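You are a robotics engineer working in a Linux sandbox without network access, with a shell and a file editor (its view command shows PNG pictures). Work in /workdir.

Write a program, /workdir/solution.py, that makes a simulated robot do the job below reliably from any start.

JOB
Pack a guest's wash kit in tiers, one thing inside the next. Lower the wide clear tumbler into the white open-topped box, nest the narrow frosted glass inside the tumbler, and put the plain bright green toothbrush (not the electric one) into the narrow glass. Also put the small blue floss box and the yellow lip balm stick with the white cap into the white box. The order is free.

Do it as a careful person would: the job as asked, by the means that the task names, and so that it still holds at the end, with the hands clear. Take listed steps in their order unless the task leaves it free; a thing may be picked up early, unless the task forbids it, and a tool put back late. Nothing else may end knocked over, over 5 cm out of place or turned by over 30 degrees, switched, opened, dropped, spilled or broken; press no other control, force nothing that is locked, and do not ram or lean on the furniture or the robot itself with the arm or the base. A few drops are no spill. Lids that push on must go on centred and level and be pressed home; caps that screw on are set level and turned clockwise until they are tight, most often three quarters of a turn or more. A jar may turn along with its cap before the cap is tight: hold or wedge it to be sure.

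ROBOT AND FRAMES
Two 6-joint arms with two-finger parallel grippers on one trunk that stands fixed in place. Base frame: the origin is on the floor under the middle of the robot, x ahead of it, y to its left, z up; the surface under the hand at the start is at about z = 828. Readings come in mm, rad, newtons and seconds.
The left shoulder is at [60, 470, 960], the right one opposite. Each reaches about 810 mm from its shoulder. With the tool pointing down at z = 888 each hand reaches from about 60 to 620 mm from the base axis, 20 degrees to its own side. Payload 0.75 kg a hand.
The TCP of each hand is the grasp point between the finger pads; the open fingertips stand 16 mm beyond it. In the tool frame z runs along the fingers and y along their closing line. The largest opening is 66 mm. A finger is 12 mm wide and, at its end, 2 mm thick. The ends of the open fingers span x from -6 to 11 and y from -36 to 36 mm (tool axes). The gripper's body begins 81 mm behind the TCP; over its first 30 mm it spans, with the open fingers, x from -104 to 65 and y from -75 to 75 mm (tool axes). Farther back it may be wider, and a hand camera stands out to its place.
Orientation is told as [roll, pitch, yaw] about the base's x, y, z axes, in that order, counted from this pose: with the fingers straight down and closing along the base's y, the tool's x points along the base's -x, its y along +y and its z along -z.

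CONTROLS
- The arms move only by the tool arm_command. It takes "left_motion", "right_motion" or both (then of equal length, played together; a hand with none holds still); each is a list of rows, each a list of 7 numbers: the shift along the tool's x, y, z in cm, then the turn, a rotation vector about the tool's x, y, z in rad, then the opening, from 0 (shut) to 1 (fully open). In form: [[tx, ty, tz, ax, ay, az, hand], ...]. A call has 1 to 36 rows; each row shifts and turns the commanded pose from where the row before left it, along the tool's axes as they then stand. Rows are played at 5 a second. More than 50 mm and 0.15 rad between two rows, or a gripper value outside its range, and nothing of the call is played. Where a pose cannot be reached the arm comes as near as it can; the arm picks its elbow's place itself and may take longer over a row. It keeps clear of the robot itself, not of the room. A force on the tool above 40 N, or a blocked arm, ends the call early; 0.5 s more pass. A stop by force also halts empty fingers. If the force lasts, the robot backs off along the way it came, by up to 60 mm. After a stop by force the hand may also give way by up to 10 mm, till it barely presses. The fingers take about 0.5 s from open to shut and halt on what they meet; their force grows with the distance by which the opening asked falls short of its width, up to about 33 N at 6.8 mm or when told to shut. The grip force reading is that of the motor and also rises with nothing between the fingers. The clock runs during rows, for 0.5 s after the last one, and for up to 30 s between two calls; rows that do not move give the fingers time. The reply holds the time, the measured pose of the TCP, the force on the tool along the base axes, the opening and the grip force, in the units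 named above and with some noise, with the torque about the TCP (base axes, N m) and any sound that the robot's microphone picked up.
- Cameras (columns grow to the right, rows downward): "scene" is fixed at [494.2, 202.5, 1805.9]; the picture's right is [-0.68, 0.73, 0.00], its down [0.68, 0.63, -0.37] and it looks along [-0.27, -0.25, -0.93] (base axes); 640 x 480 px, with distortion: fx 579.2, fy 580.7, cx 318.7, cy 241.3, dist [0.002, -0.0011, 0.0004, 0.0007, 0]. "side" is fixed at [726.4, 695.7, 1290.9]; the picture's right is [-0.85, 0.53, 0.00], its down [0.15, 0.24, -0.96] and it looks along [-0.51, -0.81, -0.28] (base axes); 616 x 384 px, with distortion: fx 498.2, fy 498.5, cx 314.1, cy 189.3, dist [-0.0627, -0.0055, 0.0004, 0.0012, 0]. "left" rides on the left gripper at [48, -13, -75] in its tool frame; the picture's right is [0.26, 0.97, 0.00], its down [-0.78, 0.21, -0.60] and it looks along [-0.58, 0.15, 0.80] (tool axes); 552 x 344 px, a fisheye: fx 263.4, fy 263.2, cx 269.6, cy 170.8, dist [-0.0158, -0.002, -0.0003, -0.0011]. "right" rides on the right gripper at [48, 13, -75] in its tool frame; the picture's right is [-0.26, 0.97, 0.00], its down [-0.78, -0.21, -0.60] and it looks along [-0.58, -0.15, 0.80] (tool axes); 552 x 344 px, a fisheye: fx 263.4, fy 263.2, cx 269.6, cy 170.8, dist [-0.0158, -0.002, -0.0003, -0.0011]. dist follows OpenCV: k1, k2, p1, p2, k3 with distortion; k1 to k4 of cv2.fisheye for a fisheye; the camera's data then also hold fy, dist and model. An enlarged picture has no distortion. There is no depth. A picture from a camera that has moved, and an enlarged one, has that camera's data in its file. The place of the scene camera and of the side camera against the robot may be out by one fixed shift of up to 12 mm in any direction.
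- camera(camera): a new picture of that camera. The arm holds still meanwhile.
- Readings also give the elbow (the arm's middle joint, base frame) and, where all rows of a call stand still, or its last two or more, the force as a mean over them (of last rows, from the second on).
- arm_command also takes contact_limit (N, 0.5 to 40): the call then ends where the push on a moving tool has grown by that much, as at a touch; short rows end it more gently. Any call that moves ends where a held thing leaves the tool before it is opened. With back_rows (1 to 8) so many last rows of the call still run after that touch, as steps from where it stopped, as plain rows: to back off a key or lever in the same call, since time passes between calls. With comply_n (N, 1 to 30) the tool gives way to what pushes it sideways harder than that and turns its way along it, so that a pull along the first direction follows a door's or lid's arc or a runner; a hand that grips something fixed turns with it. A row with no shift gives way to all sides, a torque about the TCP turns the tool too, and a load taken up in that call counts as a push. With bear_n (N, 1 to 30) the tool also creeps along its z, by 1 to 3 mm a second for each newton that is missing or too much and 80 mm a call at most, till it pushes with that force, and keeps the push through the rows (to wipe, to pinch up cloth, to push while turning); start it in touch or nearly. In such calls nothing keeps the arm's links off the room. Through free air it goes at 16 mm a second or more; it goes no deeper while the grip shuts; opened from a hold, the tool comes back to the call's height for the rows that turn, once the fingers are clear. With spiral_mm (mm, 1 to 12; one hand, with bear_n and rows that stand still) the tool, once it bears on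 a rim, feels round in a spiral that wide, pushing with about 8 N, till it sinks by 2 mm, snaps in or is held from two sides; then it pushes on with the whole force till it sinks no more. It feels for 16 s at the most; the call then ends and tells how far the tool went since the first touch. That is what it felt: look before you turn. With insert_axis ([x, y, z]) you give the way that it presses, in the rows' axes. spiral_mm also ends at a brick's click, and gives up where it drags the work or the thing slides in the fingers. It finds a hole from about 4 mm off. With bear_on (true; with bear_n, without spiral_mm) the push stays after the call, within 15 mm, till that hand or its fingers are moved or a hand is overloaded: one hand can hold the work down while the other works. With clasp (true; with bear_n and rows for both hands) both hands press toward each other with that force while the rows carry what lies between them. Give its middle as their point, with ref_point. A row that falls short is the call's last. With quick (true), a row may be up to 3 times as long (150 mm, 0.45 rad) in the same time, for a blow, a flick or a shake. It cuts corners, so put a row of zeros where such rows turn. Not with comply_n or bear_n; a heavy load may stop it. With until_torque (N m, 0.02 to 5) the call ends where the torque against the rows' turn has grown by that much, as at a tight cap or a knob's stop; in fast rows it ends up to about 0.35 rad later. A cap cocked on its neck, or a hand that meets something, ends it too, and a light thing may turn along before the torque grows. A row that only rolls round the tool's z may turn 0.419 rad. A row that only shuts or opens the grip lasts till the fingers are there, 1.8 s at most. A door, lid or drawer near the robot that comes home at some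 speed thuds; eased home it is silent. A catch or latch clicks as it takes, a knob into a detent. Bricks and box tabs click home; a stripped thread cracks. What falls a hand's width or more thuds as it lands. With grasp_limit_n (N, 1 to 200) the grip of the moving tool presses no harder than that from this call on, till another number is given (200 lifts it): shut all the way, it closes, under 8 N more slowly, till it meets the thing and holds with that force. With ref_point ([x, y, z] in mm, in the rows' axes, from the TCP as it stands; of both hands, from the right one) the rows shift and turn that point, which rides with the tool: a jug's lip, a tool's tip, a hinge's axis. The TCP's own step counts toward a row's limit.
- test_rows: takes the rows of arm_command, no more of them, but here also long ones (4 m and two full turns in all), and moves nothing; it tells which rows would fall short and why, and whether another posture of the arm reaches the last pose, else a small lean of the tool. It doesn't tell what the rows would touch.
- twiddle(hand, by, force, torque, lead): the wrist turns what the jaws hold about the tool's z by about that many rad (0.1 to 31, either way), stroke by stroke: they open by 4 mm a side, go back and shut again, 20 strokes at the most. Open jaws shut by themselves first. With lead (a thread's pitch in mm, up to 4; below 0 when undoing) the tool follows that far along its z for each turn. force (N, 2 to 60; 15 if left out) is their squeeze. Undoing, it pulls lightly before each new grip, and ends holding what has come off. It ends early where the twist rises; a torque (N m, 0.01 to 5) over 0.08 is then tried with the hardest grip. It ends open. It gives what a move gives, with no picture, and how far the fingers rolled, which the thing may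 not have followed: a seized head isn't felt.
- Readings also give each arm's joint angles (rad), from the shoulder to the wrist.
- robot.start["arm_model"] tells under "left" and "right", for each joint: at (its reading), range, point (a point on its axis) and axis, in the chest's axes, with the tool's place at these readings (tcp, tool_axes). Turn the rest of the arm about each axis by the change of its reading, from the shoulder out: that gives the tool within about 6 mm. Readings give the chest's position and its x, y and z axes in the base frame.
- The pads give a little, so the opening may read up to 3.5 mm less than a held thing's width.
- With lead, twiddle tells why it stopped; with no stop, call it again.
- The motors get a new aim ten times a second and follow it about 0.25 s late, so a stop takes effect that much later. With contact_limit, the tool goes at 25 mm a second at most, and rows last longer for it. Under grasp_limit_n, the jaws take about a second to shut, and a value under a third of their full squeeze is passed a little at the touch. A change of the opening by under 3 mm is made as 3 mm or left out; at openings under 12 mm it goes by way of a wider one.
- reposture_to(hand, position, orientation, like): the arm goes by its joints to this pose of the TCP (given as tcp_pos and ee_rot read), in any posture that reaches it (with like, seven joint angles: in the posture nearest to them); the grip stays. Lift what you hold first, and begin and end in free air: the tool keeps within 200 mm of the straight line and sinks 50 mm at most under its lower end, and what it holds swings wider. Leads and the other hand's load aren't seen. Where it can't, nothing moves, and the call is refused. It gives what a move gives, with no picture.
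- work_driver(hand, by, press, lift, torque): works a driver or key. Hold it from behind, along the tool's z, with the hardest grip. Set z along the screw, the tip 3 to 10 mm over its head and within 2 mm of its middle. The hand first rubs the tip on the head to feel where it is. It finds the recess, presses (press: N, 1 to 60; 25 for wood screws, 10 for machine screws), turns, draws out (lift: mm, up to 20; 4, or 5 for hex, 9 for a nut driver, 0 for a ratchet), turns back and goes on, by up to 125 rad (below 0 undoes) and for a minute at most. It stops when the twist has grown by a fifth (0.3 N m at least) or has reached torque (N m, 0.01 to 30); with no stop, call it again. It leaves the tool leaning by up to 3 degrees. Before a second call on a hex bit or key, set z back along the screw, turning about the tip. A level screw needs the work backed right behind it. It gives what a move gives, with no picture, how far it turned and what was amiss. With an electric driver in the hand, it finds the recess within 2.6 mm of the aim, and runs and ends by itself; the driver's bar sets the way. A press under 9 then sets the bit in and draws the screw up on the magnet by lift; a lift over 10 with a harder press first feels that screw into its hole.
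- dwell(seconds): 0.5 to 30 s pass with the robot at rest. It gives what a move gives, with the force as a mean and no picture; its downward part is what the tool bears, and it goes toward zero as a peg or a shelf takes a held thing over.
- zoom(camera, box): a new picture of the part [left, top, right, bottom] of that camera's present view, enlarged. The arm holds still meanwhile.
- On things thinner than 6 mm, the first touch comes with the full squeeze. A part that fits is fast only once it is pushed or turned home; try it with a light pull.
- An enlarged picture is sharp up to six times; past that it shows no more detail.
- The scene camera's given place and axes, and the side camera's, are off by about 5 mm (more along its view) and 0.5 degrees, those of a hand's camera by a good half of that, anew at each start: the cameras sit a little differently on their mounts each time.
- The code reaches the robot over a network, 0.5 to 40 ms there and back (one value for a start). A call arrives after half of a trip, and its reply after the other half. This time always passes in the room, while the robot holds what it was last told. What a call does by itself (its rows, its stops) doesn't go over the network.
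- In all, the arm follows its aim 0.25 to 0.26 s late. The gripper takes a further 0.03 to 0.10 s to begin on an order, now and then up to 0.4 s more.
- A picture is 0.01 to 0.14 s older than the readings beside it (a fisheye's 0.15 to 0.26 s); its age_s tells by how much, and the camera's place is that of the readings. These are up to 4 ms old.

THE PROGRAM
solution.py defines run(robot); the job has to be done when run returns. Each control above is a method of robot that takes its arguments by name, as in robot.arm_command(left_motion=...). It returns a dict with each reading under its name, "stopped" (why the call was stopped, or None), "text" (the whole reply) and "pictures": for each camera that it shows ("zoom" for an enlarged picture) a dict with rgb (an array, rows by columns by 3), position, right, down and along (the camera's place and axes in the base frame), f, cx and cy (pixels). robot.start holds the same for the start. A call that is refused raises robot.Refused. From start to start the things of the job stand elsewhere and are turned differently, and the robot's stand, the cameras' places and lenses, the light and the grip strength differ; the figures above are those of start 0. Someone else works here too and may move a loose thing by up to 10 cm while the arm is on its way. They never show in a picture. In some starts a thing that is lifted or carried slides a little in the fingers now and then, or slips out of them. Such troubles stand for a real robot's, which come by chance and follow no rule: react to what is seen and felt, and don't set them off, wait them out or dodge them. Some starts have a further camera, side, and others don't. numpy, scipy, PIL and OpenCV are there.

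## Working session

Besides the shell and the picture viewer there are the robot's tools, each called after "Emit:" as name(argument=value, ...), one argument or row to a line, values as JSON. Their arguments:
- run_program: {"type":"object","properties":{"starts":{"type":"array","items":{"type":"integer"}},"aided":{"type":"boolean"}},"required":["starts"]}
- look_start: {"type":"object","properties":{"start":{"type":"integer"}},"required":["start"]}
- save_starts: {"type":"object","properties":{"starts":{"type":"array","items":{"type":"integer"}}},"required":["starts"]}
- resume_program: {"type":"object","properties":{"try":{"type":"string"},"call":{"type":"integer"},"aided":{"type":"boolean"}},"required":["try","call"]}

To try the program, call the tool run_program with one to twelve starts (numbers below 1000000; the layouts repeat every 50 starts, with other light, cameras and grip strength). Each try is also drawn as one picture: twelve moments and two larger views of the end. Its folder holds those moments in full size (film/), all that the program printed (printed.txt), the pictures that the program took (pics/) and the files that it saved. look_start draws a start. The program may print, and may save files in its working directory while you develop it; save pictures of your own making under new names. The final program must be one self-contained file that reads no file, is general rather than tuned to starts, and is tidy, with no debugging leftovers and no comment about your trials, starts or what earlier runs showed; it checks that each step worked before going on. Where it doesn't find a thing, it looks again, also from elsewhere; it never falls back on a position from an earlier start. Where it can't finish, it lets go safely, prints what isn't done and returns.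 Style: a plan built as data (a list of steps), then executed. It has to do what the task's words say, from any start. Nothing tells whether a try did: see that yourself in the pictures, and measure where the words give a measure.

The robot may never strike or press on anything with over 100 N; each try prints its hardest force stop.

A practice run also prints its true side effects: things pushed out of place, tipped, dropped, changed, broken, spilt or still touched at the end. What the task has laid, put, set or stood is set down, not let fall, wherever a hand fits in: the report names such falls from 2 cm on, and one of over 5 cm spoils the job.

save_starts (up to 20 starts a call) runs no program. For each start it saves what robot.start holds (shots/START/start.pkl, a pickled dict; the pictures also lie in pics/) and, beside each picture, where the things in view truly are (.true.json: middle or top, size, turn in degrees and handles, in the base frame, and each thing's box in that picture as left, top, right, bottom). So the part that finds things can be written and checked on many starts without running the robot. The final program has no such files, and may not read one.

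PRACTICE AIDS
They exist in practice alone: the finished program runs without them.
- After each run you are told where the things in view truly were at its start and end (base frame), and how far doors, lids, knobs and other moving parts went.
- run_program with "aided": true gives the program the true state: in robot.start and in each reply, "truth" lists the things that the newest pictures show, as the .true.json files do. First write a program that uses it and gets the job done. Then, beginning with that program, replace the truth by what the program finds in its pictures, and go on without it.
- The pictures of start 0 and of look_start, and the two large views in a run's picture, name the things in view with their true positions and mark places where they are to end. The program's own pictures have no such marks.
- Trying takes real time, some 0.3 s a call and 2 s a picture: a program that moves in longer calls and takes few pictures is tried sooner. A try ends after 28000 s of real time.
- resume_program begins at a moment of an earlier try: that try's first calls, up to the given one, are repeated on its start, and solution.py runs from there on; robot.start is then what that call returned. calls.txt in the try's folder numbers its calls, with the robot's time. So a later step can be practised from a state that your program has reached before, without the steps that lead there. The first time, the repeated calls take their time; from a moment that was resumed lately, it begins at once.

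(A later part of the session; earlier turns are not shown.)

```bash
cd /workdir && cat src/p5*.py src/p7*.py
```

```text
# ---------------------------------------------------------------- clearances

def beyond(*excesses):
    """The distance from a corner of a solid, given how far a point lies outside each of its faces."""
    worst = functools.reduce(np.maximum, excesses)
    return np.where(worst > 0, np.sqrt(sum(np.maximum(e, 0) ** 2 for e in excesses)), worst)


class Body:
    """A thing as points along its edges and as a distance function."""

    def __init__(self, kind):
        self.kind, h = kind, kind.height
        if kind.round:
            r = kind.half[0]
            levels = [(r, h), (r - kind.wall, h), (r - kind.taper, 0)] + [(r, z) for z in np.arange(8, h, 8) if not kind.wall]
            points = [circle(radius, 6) * radius + [0, 0, z] for radius, z in levels]
        else:
            points = [block(cuboid(*kind.half, 0, h), 0, 7)[:, :3], cuboid(*kind.half, 0, h).reshape(-1, 3)]
            inner = block(cuboid(*np.subtract(kind.half, kind.wall), 0, h), 0, 6)[:, :3]
            points.append(inner[inner[:, Z] == h])
        self.points = np.vstack(points).astype(np.float32)
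        self.centre, self.radius = np.array([0, 0, h / 2]), kind.radius
        self.sunk = np.full(len(self.points), 10.0 if kind.round else 30.0)

    def distance(self, points):
        x, y, z = np.moveaxis(points, -1, 0)
        k = self.kind
        if k.round:
            side = np.sqrt(x * x + y * y) - k.half[0] + k.taper * np.clip(1 - z / k.height, 0, 1)
        else:
            side = beyond(np.abs(x) - k.half[0], np.abs(y) - k.half[1])
        outside = beyond(side, np.maximum(z - k.height, -z))
        if not k.wall:
            return outside
        inside = np.minimum(beyond(-side - k.wall, z - k.height), z - k.floor)
        return np.where((side < -k.wall) & (z > 0), inside, outside)


class HandBody:
    """The same for a hand. Its parts are given by x, y and how far they lie behind the fingertips."""

    BACK = (0, 40, 58, 64, 72, 76, 89)
    X_LOW = (-2, -15.5, -24, -27, -27, -19, -19)
    X_HIGH = (8.5, 17, 24.5, 27, 27, 19, 19)
    THICK = (1.6, 19, 25.5, 25.5, 25.5, 25.5, 25.5)
    PARTS = ((-19, 19, 75, 89, 114), (-33, 33, 50, 110, 116), (41, 65, 21, 85, 135), (-117, -63, 25, 113, 156),
             (-63, 41, 25, 116, 156), (-35, 35, 35, 156, 250))

    def __init__(self, opening):
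        self.half_opening = opening / 2
        back = np.array([0, 7, 14, 22, 30, 40, 50, 58, 64, 72, 80])
        points = [np.stack([np.interp(back, self.BACK, xs), side * (opening / 2 + ys), FINGERTIP - back], 1)
                  for xs in (self.X_LOW, self.X_HIGH) for side in (-1, 1)
                  for ys in (0.09 * back, np.interp(back, self.BACK, self.THICK))]
        for x0, x1, y, s0, s1 in self.PARTS:
            corners = cuboid((x1 - x0) / 2, y, FINGERTIP - s0, FINGERTIP - s1) + [(x0 + x1) / 2, 0, 0]
            points += [corners.reshape(-1, 3), block(corners, 0, 45)[:, :3]]
        self.points = np.vstack(points).astype(np.float32)
        self.centre, self.radius = np.array([-15, 0, -105]), 140
        self.sunk = np.where(self.points[:, Z] > 0, 8.0, 0.0)    # the fingertips may come close to the counter

    def distance(self, points):
        x, y, back = points[..., X], np.abs(points[..., Y]), FINGERTIP - points[..., Z]
        low, high, thick = (np.interp(back, self.BACK, v).astype(np.float32) for v in (self.X_LOW, self.X_HIGH, self.THICK))
        out = y - self.half_opening
        gap = beyond(0.94 * np.maximum(low - x, x - high), np.maximum(0.09 * back - out, 0.92 * (out - thick)),
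                     np.maximum(-back, back - 89))
        for x0, x1, half, s0, s1 in self.PARTS:
            gap = np.minimum(gap, beyond(np.maximum(x0 - x, x - x1), y - half, np.maximum(s0 - back, back - s1)))
        return gap


BODIES = {name: Body(kind) for name, kind in KINDS.items()}
hand_body = functools.lru_cache(None)(HandBody)


def silhouettes(view, eye, things):
    """A mask of the pixels that these (name, pose) things cover."""
    mask = np.zeros_like(view.wood)
    for name, pose in things:
        points = apply(invert(eye) @ pose, BODIES[name].points)
        if points[:, Z].max() > 0:
            hull = cv2.convexHull(np.round(view.project(points[points[:, Z] > 0]).clip(-5000, 5000)).astype(np.int32))
            cv2.fillConvexPoly(mask, hull, 1.0)
            cv2.polylines(mask, [hull], True, 1.0, 5)
    return mask


class Counter:
    """Where the counter has been seen bare. Anything else behind its front edge counts as clutter.

    Clutter is taken to be TALL, or LOW where a camera has seen bare counter through the air at that height.
    """

    CORNER, CELL, SHAPE, LOW, TALL = np.array([150.0, -600.0]), 5.0, (150, 260), 70.0, 112.0

    def __init__(self):
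        index = np.stack(np.meshgrid(*map(np.arange, self.SHAPE), indexing="ij"), -1)
        self.cells = np.stack([np.dstack([self.CORNER + self.CELL * index, np.full(self.SHAPE, COUNTER + z)]) for z in (0, self.LOW)])
        self.wood, self.other, self.covered = np.zeros((3, 2) + self.SHAPE)
        self.room = self.apart = self.apart_above = np.zeros(self.SHAPE, np.float32)
        self.front = self.CORNER[X]

    def add(self, view, eye, things):
        """Let a view vote on each cell that neither the robot nor one of these things hides."""
        hidden = silhouettes(view, eye, things.items())
        points = apply(invert(eye), self.cells)
        pixel = view.project(points)
        steepness = (eye[Z, 3] - self.cells[..., Z]) / np.linalg.norm(points, axis=-1)
        wood, black, hidden = (lookup(image, pixel[..., 0], pixel[..., 1]) for image in (view.wood, view.black, hidden))
        weight = view.shows(pixel) * np.clip(steepness - 0.55, 0, 1)
        self.covered += weight * hidden
        weight = weight * (hidden < 0.5) * (black < 0.5)
        self.wood += weight * wood
        self.other += weight * (1 - wood)
        bare = smoothed(self.wood[0] + 0.02 * self.covered[0] > 0.6 * self.other[0])
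        wide = bare.sum(0) > 25
        front = int(np.median(bare.argmax(0)[wide])) if wide.any() else 0
        bare[:front] = 0
        self.front, self.room = self.CORNER[X] + self.CELL * front, self.depth(bare)
        bare[:front + 4] = 1
        self.apart, self.apart_above = self.depth(bare), self.depth(bare | smoothed(bare | (self.wood[1] > 0.04), 7))

    def depth(self, mask):
        return self.CELL * (cv2.distanceTransform(mask, cv2.DIST_L2, 5) - 0.5)

    def at(self, table, points):
        index = (points[..., :2] - self.CORNER) / self.CELL
        return lookup(table, index[..., 1], index[..., 0])

    def gap(self, points, sunk):
        above = points[..., Z] - COUNTER
        over_low = np.minimum(self.at(self.apart_above, points), above - self.LOW)
        return np.minimum(above + sunk, np.maximum.reduce([self.at(self.apart, points), over_low, above - self.TALL]))


def smoothed(mask, size=3):
    square = np.ones((size, size))
    return cv2.morphologyEx(cv2.morphologyEx(mask.astype(np.uint8), cv2.MORPH_CLOSE, square), cv2.MORPH_OPEN, square)


def clearance(body, poses, things, counter=None):
    """The least gap between a body at each pose and the (name, pose) things and the counter, up to 40."""
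    shape, poses = poses.shape[:-2], poses.reshape(-1, 4, 4)
    gaps, centres = np.full(len(poses), 40.0), poses[:, :3, :3] @ body.centre + poses[:, :3, 3]
    for name, pose in things:
        other = BODIES[name]
        near = np.flatnonzero(other.distance(apply(invert(pose), centres)) < body.radius + 40)
        for part in np.array_split(near, len(near) // 150 + 1):
            relative = (invert(pose) @ poses[part]).astype(np.float32)
            gaps[part] = np.minimum.reduce([gaps[part], other.distance(apply(relative, body.points)).min(-1),
                                            body.distance(apply(invert(relative), other.points)).min(-1)])
    if counter is not None and len(poses):
        gaps = np.minimum(gaps, counter.gap(apply(poses, body.points), body.sunk).min(-1))
    return gaps.reshape(shape)


# ---------------------------------------------------------------- moving

class Arm:
    """Moves one hand to true poses, and makes up for the sag and the friction of its joints."""

    def __init__(self, robot, belief, hand):
        self.robot, self.belief, self.hand, self.model = robot, belief, hand, belief.arms[hand]
        self.command, self.opening = belief.read[hand], WIDEST
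        self.inch_below = 0.0                       # the bend of the elbow under which the arm goes by inches
        self.sense = np.zeros(6)                    # the way that each joint last moved
        self.lag = np.tile([0.0, 1.0], (6, 1))      # each joint's offset, and its friction as a share of the usual
        self.doubt = np.tile(np.diag([0.008, 0.2]) ** 2, (6, 1, 1))

    @property
    def pose(self):
        return self.belief.tool(self.hand)

    @property
    def joints(self):
        return self.model.inverse(self.belief.read[self.hand])

    @property
    def width(self):
        return self.belief.opening[self.hand]

    def usual(self, q):
        """The usual sag and friction of the joints in this posture."""
        reach, fore = self.model.lever(q)
        return (np.array([0, -10 + 42 * reach, 3, 0, 0, 0]) / 1000, np.array([3.5, 5 + 38 * reach, 13, 3, 7, 4]) / 1000)

    def learn(self, drift):
        sag, friction = self.usual(self.joints)
        slopes = np.stack([np.ones(6), -self.sense * friction], 1)
        self.doubt[:, 0, 0] += drift ** 2
        spread_ = np.einsum("jab,jb->ja", self.doubt, slopes)
        gain = spread_ / ((spread_ * slopes).sum(1, keepdims=True) + 0.002 ** 2)
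        surprise = self.joints - self.model.inverse(self.command) - sag - (self.lag * slopes).sum(1)
        self.lag += gain * surprise[:, None]
        self.doubt -= gain[:, :, None] * spread_[:, None, :]

    def play(self, poses, **options):
        """Command these poses, one a row."""
        before = np.concatenate([self.command[None], poses[:-1]])
        steps = np.vstack([np.tile(step / count, (count, 1)) for step in step_of(invert(before) @ poses)
                           for count in [int(extent(step) / 42) + 1]])
        rows = [[*(step[:3] / 10).tolist(), *step[3:].tolist(), self.opening / WIDEST] for step in steps]
        reply = self.robot.arm_command(**{self.hand + "_motion": rows}, **options)
        self.belief.note(reply)
        self.command = functools.reduce(np.matmul, nudge(steps), self.command)
        if reply["stopped"]:
            self.command, self.sense = self.belief.read[self.hand], np.zeros(6)
            self.doubt[:, 0, 0] += 0.01 ** 2
            raise (Overload if "force" in reply["stopped"] else Trouble)(f"the {self.hand} arm {reply['stopped']}")

    def follow(self, path, pace, touching=False):
        """Go through these joint readings, at most `pace` mm a row. A stretched arm that is stopped goes on by inches."""
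        for tries_left in (2, 1, 0):
            try:
                return self.pass_through(path, pace, touching)
            except Overload:
                if not tries_left or self.joints[2] > self.model.EASY_BEND + 0.2:
                    raise
                self.inch_below = max(self.inch_below, self.joints[2] + 0.15)
                path = path[np.abs(path - self.joints).max(1).argmin():]

    def pass_through(self, path, pace, touching):
        path = np.vstack([self.joints, path])
        poses = self.model.forward(path)
        length = np.cumsum(np.append(0, extent(step_of(invert(poses[:-1]) @ poses[1:])) + 1e-6))
        count = int(length[-1] / pace * np.pi / 2) + 2
        calls = count // 30 + 1
        ease = 0.5 - 0.5 * np.cos(np.linspace(0, np.pi, count // calls + 1))
        for call in range(calls):
            way = np.stack([np.interp((call + ease) / calls * length[-1], length, joint) for joint in path.T], 1)
            stages = [stage for before, q in zip(way, way[1:]) for stage in self.stages(before, q)]
            for first in range(0, len(stages), 32):
                aims = [self.aim(*stage) for stage in stages[first:first + 32]]
                self.play(self.model.forward(np.array(aims + aims[-1:])))
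            if not touching:
                self.learn(0.002 + 0.01 * np.abs(way[-1] - way[0]).max())

    def stages(self, before, q):
        """The rows for one step, as (joints, their change, those that rest).

        By inches, shoulder and elbow take turns, the one that lifts first, so that their friction does not add up.
        """
        change = q - before
        if min(before[2], q[2]) > self.inch_below:
            return [(q, change, [])]
        count, rows = int(max(abs(change[1]) / 0.01, abs(change[2]) / 0.02)) + 1, []
        first, second = (1, 2) if change[1] < change[2] else (2, 1)
        for point in np.linspace(before, q, count + 1)[1:]:
            halfway = point - change / count * (np.arange(6) == second)
            rows += [(halfway, np.sign(change), [second])] * 2 + [(point, np.sign(change), [first])] * 2
        return rows

    def aim(self, q, change, resting_joints):
        """The command that brings the joints to q."""
        self.sense = np.clip(self.sense + change / 0.002, -1, 1)
        self.sense[resting_joints] = 0
        sag, friction = self.usual(q)
        return q - sag - self.lag[:, 0] + 0.9 * self.sense * friction * self.lag[:, 1]

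    def glide(self, pose, pace=14.0, touching=False):
        """Go straight to a pose, or as near as the joints allow."""
        path = self.belief.joints(self.hand, blend(self.pose, pose, np.linspace(0, 1, 9)[1:]), 0.3)
        self.follow(np.clip(path, self.model.LOW - 0.15, self.model.HIGH + 0.08), pace, touching)

    def settle(self, pose, beyond=0.0, pace=14.0):
        """Go straight to a pose, and correct until a point this far below the TCP is where it should be."""
        point = invert(pose) @ shift(z=-beyond) @ pose
        for _ in range(4):
            self.glide(pose, pace)
            miss = ((self.pose - pose) @ point)[:3, 3]
            if np.linalg.norm(miss) < 1.6 and np.linalg.norm(step_of(invert(pose) @ self.pose)[3:]) < 1.2 * DEG:
                break
        if np.hypot(*miss[:2]) > 6.5 or abs(miss[Z]) > 9:
            raise Trouble(f"the {self.hand} hand does not get to its aim")

    def lower(self, pose, stage, landing=False):
        """Go down to a pose in stages until the hand no longer follows. Returns how far it stays above the pose."""
        start, give = self.pose, 4.5 if landing else 7.0
        count = int(max(start[Z, 3] - pose[Z, 3], 0) / stage) + 1
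        for aim in blend(start, pose, np.arange(1, count + 1) / count):
            self.glide(aim, touching=True)
            height = self.pose[Z, 3]
            if height - aim[Z, 3] > give:
                if landing:
                    break
                self.glide(shift(z=-5) @ aim, touching=True)
                if height - self.pose[Z, 3] < 2.5:
                    break
            if not landing:
                self.learn(0.004)
        return self.pose[Z, 3] - pose[Z, 3]

    def set_fingers(self, opening, **options):
        self.opening = opening
        self.doubt[:, 0, 0] += 0.005 ** 2
        self.play(np.stack([self.command] * 3), **options)
```

```bash
cd /workdir && sed -n 1,250p src/p6*.py
```

```text
# ---------------------------------------------------------------- grips and ways

LIFT, SKIM, OVER = 35.0, 12.0, 16.0
RELAY = 7.0


@dataclass(frozen=True)
class Grips:
    """Ways to hold a thing by a part of one width."""
    poses: np.ndarray    # of the hand in the thing's frame
    cost: np.ndarray
    turns: np.ndarray    # that leave the thing the same
    width: float
    force: float
    ready: float         # the opening to take the thing with

    @property
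    def loose(self):
        """The opening to let go with."""
        return max(self.width + 6, 15)

    def at(self, poses):
        """The hand for each of the thing's poses, each turn and each grip."""
        return poses[:, None, None] @ self.turns[:, None] @ self.poses


def grips_of(name, spots, leans, turns, width, force, ready, best_lean=0.0, past=5.0, frame=UPRIGHT):
    """Grips with the pads at the (x, y, z, yaw, cost) spots of a frame and the fingertips `past` them."""
    index, lean = combos(range(len(spots)), leans)
    x, y, z, yaw, cost = np.array(spots, float)[index.astype(int)].T
    poses = frame @ shift(x, y, z) @ pointing(yaw * DEG, lean * DEG) @ shift(-3.5, 0, past - FINGERTIP)
    clear = clearance(hand_body(ready), poses, [(name, UPRIGHT)]) > 3
    cost = cost + ((np.abs(lean) - best_lean) / 45) ** 2
    return Grips(poses[clear], cost[clear], spin(Z, np.arange(turns) * 2 * np.pi / turns), width, force, ready)


def all_grips():
    """For each thing, first the grips for it as it stands, then those for when it has fallen over."""
    walls = [(0, 48, 0), (0, -48, 0), (73, 0, 90), (-73, 0, 90)]
    slant, steep, crosswise = np.arange(-60, 61, 10), np.arange(-30, 31, 15), np.r_[-120:-74:15, 75:121:15]
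    face = shift(z=25) @ spin(X, np.pi / 2)
    return {
        "box": [grips_of("box", [(x, y, z, yaw + flip, abs(x) / 40 + (z - 104) / 3) for x, y, yaw in walls
                                 for flip in (0, 180) for z in (104, 110)], np.arange(-10, 71, 10), 1, 4, 200, 25)],
        "tumbler": [grips_of("tumbler", [(0, y, 73, 0, 0) for y in (-38.5, 38.5)], np.arange(-20, 41, 10), 24, 3, 200, 29)],
        "glass": [grips_of("glass", [(0, 0, 89, 0, 0), (0, 0, 95, 0, 0.7)], np.arange(-10, 71, 10), 24, 50, 22, WIDEST)],
        "floss": [grips_of("floss", [(0, 0, 44, 0, 0)], slant, 2, 18, 14, 44),
                  grips_of("floss", [(0, 0, 39, 90, 1)], np.arange(-70, 71, 10), 2, 45, 14, WIDEST, past=4),
                  grips_of("floss", [(0, 0, 0, yaw, 1) for yaw in (90, 270)], steep, 2, 45, 14, WIDEST, past=3, frame=face),
                  grips_of("floss", [(0, 0, 0, yaw, 1) for yaw in (0, 180)], steep, 2, 50, 14, WIDEST, past=3, frame=face)],
        "balm": [grips_of("balm", [(0, 0, 58, 0, 0)], slant, 24, 18, 14, 44),
                 grips_of("balm", [(0, 0, 40, 0, 1)], crosswise, 24, 18, 14, 38, 90, 3)],
        "brush": [grips_of("brush", [(0, 0, z, 0, 0) for z in (125, 138)], np.r_[-110:-39:10, 40:111:10], 24, 9, 25, 35, 80, 3)],
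    }


GRIPS = all_grips()


@dataclass
class Step:
    """Set a thing down at one of the targets, given in its holder's frame or, without a holder, on the counter."""
    name: str
    holder: str
    targets: np.ndarray
    costs: np.ndarray
    words: str

    def poses(self, things):
        return things[self.holder] @ self.targets if self.holder else self.targets


def packing(name, end):
    """The step that packs a thing, with the tumbler at this end (1 or -1) of the box."""
    holder = HOLDERS[name]
    if name == "tumbler":
        targets, costs = shift([26.0 * end]), [0]
    elif name == "floss":    # tipped a little, so that its foot goes to a side while the hand stays in the middle
        along, side, high = combos([-43], [-1, 1], [3, 6, 9])
        targets, costs = shift(along * end, 21 * side, high) @ spin(X, 10 * DEG * side), high / 6
    elif name == "balm":
        along, side = combos([-56, -49, -42, -35, -28], [-3, 0, 3])
        targets, costs = shift(along * end, side), 0 * side
    else:
        targets, costs = shift([0.0]), [0]
    return Step(name, holder, shift(z=KINDS[holder].floor) @ targets, np.array(costs, float),
                f"put the {KINDS[name].title} into the {KINDS[holder].title}")


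def setting(name, pose, words):
    return Step(name, None, pose[None], np.zeros(1), words)


def homing(home):
    off, way, yaw = combos([3, 17, 31], np.arange(105, 256, 25) * DEG, np.arange(-18, 19, 9) * DEG)
    targets = shift(off * np.cos(way), off * np.sin(way)) @ home @ spin(Z, yaw)
    return Step("box", None, targets, (off / 28) ** 2 + (yaw / 0.27) ** 2, "put the white box back")


@dataclass
class Move:
    """One hand takes a thing and sets it down at a target."""
    step: Step
    hand: str
    grips: Grips
    grip: np.ndarray     # the hand in the thing's frame as it is taken
    target: np.ndarray
    cost: float
    path: np.ndarray = None
    retries: int = 0

    @property
    def name(self):
        return self.step.name


def inside(name, things, holder=None):
    """Whether a thing's foot is down in its holder."""
    holder = holder or HOLDERS.get(name)
    if holder not in things or name not in things:
        return False
    kind, foot = KINDS[holder], (invert(things[holder]) @ things[name])[:3, 3]
    within = np.hypot(*foot[:2]) < kind.half[0] if kind.round else (np.abs(foot[:2]) < kind.half).all()
    return bool(within and -10 < foot[Z] < kind.height / 2)


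def holders_of(name):
    return [HOLDERS[name], *holders_of(HOLDERS[name])] if name in HOLDERS else []


def rise_of(name, pose, things):
    """How far a thing at this pose is lifted straight up before it is free. The box only skims the counter."""
    tops = [things[holder][Z, 3] + KINDS[holder].height for holder in holders_of(name) if inside(name, {**things, name: pose}, holder)]
    return max([SKIM if name == "box" else LIFT] + [top + OVER - pose[Z, 3] for top in tops])


def contents(name, things):
    held = [other for other, holder in HOLDERS.items() if holder == name and inside(other, things)]
    return held + [inner for other in held for inner in contents(other, things)]


def apart_from(things, *names):
    return [(name, pose) for name, pose in things.items() if name not in names]


def tightness(gap, least=2.0):
    return np.where(gap > least, 12 / np.maximum(gap, least), np.inf)


def stands(pose):
    return pose[Z, Z] > 0.7


def resting(name, pose, holder, things):
    """How a thing comes to rest that is let go at this pose."""
    level = things[holder][Z, 3] + KINDS[holder].floor if holder else COUNTER
    if stands(pose):
        return shift(z=level) @ flat(place_of(pose))
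    return shift(z=level - apply(pose, BODIES[name].points)[:, Z].min()) @ pose


def after(move, things):
    """Where the things are once a move is made."""
    change = resting(move.name, move.target, move.step.holder, things) @ invert(things[move.name])
    return {**things, **{name: change @ things[name] for name in [move.name] + contents(move.name, things)}}


@dataclass
class Load:
    """What a hand moves with: its opening and, if it holds a thing, that thing's name and pose in the hand."""
    opening: float
    name: str = None
    pose: np.ndarray = None


class Planner:
    """Chooses grips, ways and places. With `caution` at 1 it leaves room for what later pictures will correct."""

    def __init__(self, belief, counter, caution, failures=()):
        self.belief, self.counter, self.caution = belief, counter, caution
        self.failures = failures    # (name, hand, its pose) of the grips that have led to trouble

    def strain(self, hand, poses, rise):
        """The cost of reaching these poses and the ones `rise` above them."""
        arm = self.belief.arms[hand]
        low, high = (self.belief.joints(hand, shift(z=z) @ poses) for z in (0, rise))
        slack = np.minimum(arm.slack(low), arm.slack(high))
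        stretch = np.maximum(arm.EASY_BEND - high[..., 2], 0)
        cost = 0.12 / np.maximum(slack + 0.08, 0.01) + 26 * stretch ** 2 + 150 * np.maximum(stretch - 0.37, 0) ** 2
        return np.where(slack > 0.1 * self.caution - 0.07, cost, np.inf)

    def crowding(self, cost, poses, opening, others, on_counter=True):
        """The cost with that added of what the hand comes close to on its way straight down."""
        gap = np.full(cost.shape, 40.0)
        for z in (0, 12, 30, 55):
            left = np.isfinite(cost) & (gap > 1.2)
            gap[left] = np.minimum(gap[left], clearance(hand_body(opening), shift(z=z) @ poses[left], others,
                                                        self.counter if on_counter else None))
        return cost + tightness(gap, 1.2 + 1.6 * self.caution)

    def taking(self, name, hand, grips, things):
        """The cost of taking a thing by each grip, and the turn for it."""
        poses = grips.at(things[name][None])[0]
        cost = self.strain(hand, poses, rise_of(name, things[name], things)) + grips.cost
        cost = cost + sum(2.0 * (extent(step_of(invert(pose) @ poses)) < 130) for *who, pose in self.failures if who == [name, hand])
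        cost = self.crowding(cost, poses, grips.ready, apart_from(things, name))
        return cost.min(0), cost.argmin(0)

    def leaving(self, step, hand, grips, things, cost=0.0):
        """The cost of setting a thing down, for each of the step's targets, each turn and each grip."""
        targets, others = step.poses(things), apart_from(things, step.name, *contents(step.name, things))
        gap = clearance(BODIES[step.name], shift(z=9) @ targets, others)
        snug = tightness(np.maximum(gap, 0) + 4 if step.holder else gap, 3)
        poses = grips.at(targets)
        cost = cost + (step.costs + snug)[:, None, None] + self.strain(hand, poses, rise_of(step.name, targets[0], things))
        return self.crowding(cost, poses, grips.loose, [item for item in others if not (item[0] in SMALL and inside(item[0], things))])

    def move(self, step, things):
        """The best way for one hand to do a step, or None."""
        found, name = [], step.name
        for hand, grips in itertools.product(HANDS, GRIPS[name]):
            take, turn = self.taking(name, hand, grips, things)
            total = self.leaving(step, hand, grips, things, take)
            for n in np.flatnonzero(np.isfinite(total.min((0, 1)))):
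                k, t = np.unravel_index(total[..., n].argmin(), total.shape[:2])
                first, target = grips.turns[turn[n]], step.poses(things)[k] @ grips.turns[t]
                found.append(Move(step, hand, grips, first @ grips.poses[n], target @ invert(first), total[k, t, n]))
        best = None
        for move in sorted(found, key=lambda move: move.cost)[:6]:
            if best and best.cost <= move.cost:
                break
            start, end = (shift(z=rise_of(name, pose, things)) @ pose @ move.grip for pose in (things[name], move.target))
            toll, move.path = self.route(move.hand, start, end, things, Load(move.grips.width, name, invert(move.grip)))
            move.cost += toll
            best = move if move.cost < (best.cost if best else np.inf) else best
        return best

    def gaps(self, hand, path, things, load, ends):
        """The room around a hand and its load along a path. Less is asked of it near the lanes above the ends."""
        poses, name = self.belief.tool(hand, self.belief.arms[hand].forward(path)), load.name
        others = apart_from(things, name, *contents(name, things))
        gaps = clearance(hand_body(round(load.opening)), poses, others, self.counter)
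        if name:
            carried = poses @ load.pose
            if name == "box":    # it hangs from one wall
                if carried[:, Z, Z].min() < np.cos(8 * DEG) or np.abs(np.diff(path, axis=0)).max() > 0.4:
                    return np.full(len(path), -np.inf)
                sag = (45 if abs(invert(load.pose)[Y, Y]) < 0.7 else 16) if contents(name, things) else 8
```

```bash
cd /workdir && sed -n 251,460p src/p6*.py
```

```text
                carried[:, Z, 3] = np.maximum(carried[:, Z, 3] - sag, COUNTER)
            gaps = np.minimum(gaps, clearance(BODIES[name], carried, others, self.counter))
        astray = np.min([extent(step_of(invert(shift(z=poses[:, Z, 3] - T[Z, 3]) @ T) @ poses)) for T in ends], 0)
        return np.where(astray > 8, gaps + np.clip(12 - 0.2 * astray, 0, 12), 40)

    def route(self, hand, start, end, things, load):
        """A clear way from one pose to the other, as (cost, joint readings or None). The box stays as low as it can."""
        is_box, best = load.name == "box", (-np.inf, np.inf, None)
        for extra in (0, 25, 55, 90, 140, 200):
            for swerve in (0, 45, 90, 135) if is_box else [None]:
                path = self.path(hand, start, end, extra, swerve)
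                gap = self.gaps(hand, path, things, load, (start, end)).min()
                merit = min(gap, 24) - 0.03 * extra - 0.01 * (swerve or 0)
                if gap > 2.0 + 6 * self.caution and merit > best[0]:
                    best = merit, is_box * (0.04 * extra + 16 * (extra > 25)), path
                if gap > 24:
                    return best[1:]
            if is_box and best[2] is not None:
                break
        return best[1:]

    def low_way(self, hand, start, end, things, load):
        """Joint readings that take a load toward a higher pose, just above the counter, as far as there is ample room."""
        arm = self.belief.arms[hand]
        poses = self.belief.tool(hand, arm.forward(np.linspace(*self.belief.joints(hand, np.stack([start, end])), 40)))
        poses[:, Z, 3] = start[Z, 3]
        path = self.belief.joints(hand, poses)
        fine = (self.gaps(hand, path, things, load, [start]) > 28) & (arm.slack(path) > min(0, arm.slack(path[0])) - 0.02)
        return path[:np.append(fine, False).argmin()]

    def path(self, hand, start, end, extra, swerve):
        """Up, across and down. With a swerve, the hand goes level and straight by way of a point that far before the far end."""
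        arm, height = self.belief.arms[hand], max(start[Z, 3], end[Z, 3]) + extra
        lanes = [shift(z=np.linspace(0, height - T[Z, 3], 9)) @ T for T in (start, end)]
        up, down = (self.belief.joints(hand, lane, self.least_bend(hand, lane)) for lane in lanes)
        across = np.linspace(up[-1], down[-1], 40)
        if swerve is not None:
            order = 1 if start[X, 3] < end[X, 3] else -1
            near, far = [lane[-1] for lane in lanes][::order]
            corner = shift(x=-swerve) @ far
            poses = np.vstack([blend(near, corner, np.linspace(0, 1, 30)), blend(corner, far, np.linspace(0, 1, 10))])
            across = self.belief.joints(hand, poses[::order], min(up[-1, 2], down[-1, 2], arm.LEAST_BEND))
        return np.clip(np.vstack([up, across, down[::-1]]), arm.LOW - 0.1, arm.HIGH + 0.07)

    def least_bend(self, hand, lane):
        """On the way up a stretched arm draws in."""
        bend = self.belief.joints(hand, lane[0])[2] + self.belief.mean[self.belief.slot[hand, "joints"]][2]
        return np.minimum(bend + 0.005 * (lane[:, Z, 3] - lane[0, Z, 3]), Kinematics.LEAST_BEND)

    def spots(self, name, things, upright=True):
        """Free places on the counter for a thing to stand, or to rest as it does now, and the cost of each."""
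        pose, kind = things[name], KINDS[name]
        stance = spin(Z, place_of(pose)[2]) if upright else shift(*-(pose @ kind.middle)[:2, 3], -COUNTER) @ pose
        yaws = [0] if kind.round and upright else np.arange(-90, 91, 15 if upright else 30) * DEG
        places = np.stack(combos(np.arange(240, 641, 20), np.arange(-380, 481, 20), yaws), 1)
        poses = shift(z=COUNTER) @ flat(places) @ stance
        foot = BODIES[name].points[apply(stance, BODIES[name].points)[:, Z] < 6]
        room = self.counter.at(self.counter.room, apply(poses, foot)).min(1)
        places, poses, room = places[room > 8], poses[room > 8], room[room > 8]
        apart = clearance(BODIES[name], poses, apart_from(things, name, *contents(name, things)))
        brink = np.clip(self.counter.front + 130 - places[:, X], 0, None) / (35 if kind.round else 100)
        return poses[apart > 16], (tightness(np.minimum(apart, room + 12)) + brink)[apart > 16]

    def aside(self, name, things, lane=()):
        """The step that sets a thing on any free place that is also clear of the box at the poses of this lane."""
        poses, costs = self.spots(name, things, name != "brush")
        costs = costs + np.linalg.norm(poses[:, :2, 3] - things[name][:2, 3], axis=1) / 100
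        free = np.flatnonzero(clearance(BODIES[name], poses, [("box", pose) for pose in lane]) > 28)
        best = free[np.argsort(costs[free])[:150]]
        return Step(name, None, poses[best], costs[best], f"set the {KINDS[name].title} aside")

    def clearing(self, step, things):
        """Moves that take aside what stands in the box's way and then move the box, or None."""
        load = {name: things[name] for name in ["box", *contents("box", things)]}
        alone, plan = self.move(step, load), []
        if alone is None:
            return None
        lane = self.belief.tool(alone.hand, self.belief.arms[alone.hand].forward(alone.path[9:-8:3])) @ invert(alone.grip)
        lane[:, Z, 3] = COUNTER
        for name, pose in apart_from(things, *load):
            if clearance(BODIES["box"], lane[2:], [(name, pose)]).min() < 12:
                aside = self.aside(name, things, lane)
                move = len(aside.targets) and self.move(aside, things)
                if not move:
                    return None
                plan, things = plan + [move], after(move, things)
        onward = plan and self.move(step, things)
        return onward and plan + [onward]

    def relay(self, step, things, upright=True):
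        """Moves that do a step by way of a place on the counter, or None."""
        name = step.name
        spots, cost = self.spots(name, things, upright)
        cost = 2 * cost + sum(np.linalg.norm(spots[:, :2, 3] - T[:2, 3], axis=1) for T in (things[name], step.poses(things)[0])) / 400
        if not upright:    # a thing that lies needs room around it for a leaning hand
            cost += 600 / np.min([BODIES[other].distance(apply(invert(T), (spots @ KINDS[name].middle)[:, :3, 3]))
                                  for other, T in apart_from(things, name)], 0).clip(20, 150)
        there, on = np.full((2, len(spots)), np.inf)
        for hand, grips in itertools.product(HANDS, GRIPS[name]):
            ends = np.array([self.taking(name, hand, grips, things)[0], self.leaving(step, hand, grips, things, grips.cost).min((0, 1))])
            used = np.isfinite(ends).any(0)
            if used.any():
                turns = grips.turns[::max(1, len(grips.turns) // 12), None]
                strain = self.strain(hand, spots[:, None, None] @ turns @ grips.poses[used], LIFT).min(1)
                there, on = np.minimum([there, on], (strain + ends[:, None, used]).min(2))
        fallen = not upright and name != "brush"
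        for spot in distinct(spots, cost + there + (0 if fallen else on), 5):
            move = self.move(setting(name, spot, f"move the {KINDS[name].title} to where it is easier to take"), things)
            onward = move and self.moves(step, after(move, things), 1 if fallen else 0)
            if onward:
                return [move] + onward
        return None

    def moves(self, step, things, relays=2):
        """One move that does a step, or more where that is easier; or None."""
        move = self.move(step, things)
        if move and move.cost < 13:
            return [move]
        options = [move and [move], step.name == "box" and self.clearing(step, things),
                   relays and self.relay(step, things, step.name != "brush")]
        best = min(filter(None, options), key=price, default=None)
        if best is None and relays > 1 and not stands(things[step.name]) and step.name != "brush":
            return self.relay(step, things, False)
        return best

    def rehearse(self, steps, things, limit):
        """The moves for these steps, or None where there are none under this price."""
        plan = []
        for done, step in enumerate(steps, 1):
            moves = self.moves(step, things)
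            if not moves or price(plan + moves) + 7 * (len(steps) - done) > limit:
                return None
            for move in moves:
                plan, things = plan + [move], after(move, things)
        return plan

    def filling(self, stations, name, end, things):
        """Roughly, the cost of packing a thing while the box stands at each of the stations."""
        step, best = packing(name, end), np.full(len(stations), np.inf)
        model = {"box": UPRIGHT, "tumbler": packing("tumbler", end).targets[0]}
        for grips in GRIPS[name]:
            poses = grips.at(step.poses(model))
            fit = self.crowding(np.zeros(poses.shape[:3]) + step.costs[:, None, None], poses, grips.loose, apart_from(model, name), False)
            k, t, n = np.nonzero(np.isfinite(fit) & (fit == fit.min(0)) & (fit < fit.min() + 3))
            for hand in HANDS if len(n) else ():
                take = np.minimum(self.taking(name, hand, grips, things)[0], RELAY + grips.cost)
                strain = self.strain(hand, stations[:, None] @ poses[k, t, n], rise_of(name, step.poses(model)[0], model))
                best = np.minimum(best, (strain + fit[k, t, n] + take[n]).min(1))
        return best

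    def stations(self, things, home, todo):
        """Places for the box to be filled at, the best first, as (pose or None for where it is, the tumbler's end)."""
        poses, base = self.spots("box", things)
        grips, carry = GRIPS["box"][0], np.full(len(poses), np.inf)
        for hand in HANDS:
            take = np.minimum(self.taking("box", hand, grips, things)[0], RELAY + grips.cost)
            carry = np.minimum(carry, (self.strain(hand, poses[:, None] @ grips.poses, SKIM) + take).min(1))
        base = np.append(0, base + 4 + 2 * carry + np.linalg.norm(poses[:, :2, 3] - home[:2, 3], axis=1) / 150)
        poses, options = np.concatenate([things["box"][None], poses]), []
        for end in [tumbler_end(things)] if inside("tumbler", things) else (1, -1):
            cost = base.copy()
            for name, count in (("floss", 4000), ("balm", 800), ("tumbler", 500), ("glass", 300)):
                if name in todo:
                    cost[1 + np.argsort(cost[1:])[count:]] = np.inf
                    left = np.isfinite(cost)
                    extra = self.filling(poses[left], name, end, things)
                    if name == "glass":
                        extra = np.minimum(extra, self.filling(home[None], name, end, things) + 1)
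                    cost[left] += extra
            options += [(cost[i], i, end) for i in distinct(poses, cost, 8, True)]
        return [(poses[i] if i else None, end) for _, i, end in sorted(options)]

    def plan(self, things, home, todo):
        """The list of steps that pack these things, or None. The box is filled where the hands reach down into it."""
        best, stations = None, self.stations(things, home, todo) if set(todo) - {"brush"} else [(None, 1)]
        for tried, (station, end) in enumerate(stations, 1):
            fetch = [] if station is None else [setting("box", station, "bring the white box within reach")]
            back = [] if station is None and at_home(things["box"], home) else [homing(home)]
            for late in [("brush",), ("glass", "brush")][:1 + bool(back and "glass" in todo)]:
                steps = (fetch + [packing(name, end) for name in todo if name not in late] + back
                         + [packing(name, end) for name in todo if name in late])
                moves = self.rehearse(steps, things, np.inf if best is None else price(best))
                best = best if moves is None else moves
            if best is not None and tried >= (3 if all(move.cost < 14 for move in best) else 10):
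                break
        return best and [move.step for move in best]


def price(moves):
    return sum(move.cost + 4 for move in moves)


def distinct(poses, cost, count, indices=False):
    """The cheapest few poses that differ clearly from each other."""
    cost, picked = cost.copy(), []
    while len(picked) < count and np.isfinite(cost).any():
        picked.append(cost.argmin())
        change = step_of(invert(poses[picked[-1]]) @ poses) * [1, 1, 1, 100, 100, 100]
        cost[np.linalg.norm(change, axis=1) < 45 + 6 * len(picked)] = np.inf
    return picked if indices else poses[picked]


def tumbler_end(things):
    return 1 if (invert(things["box"]) @ things["tumbler"])[X, 3] > 0 else -1


def at_home(box, home):
    x, y, yaw = place_of(invert(home) @ box)
    return np.hypot(x, y) < 41 and abs(yaw) < 24 * DEG
```

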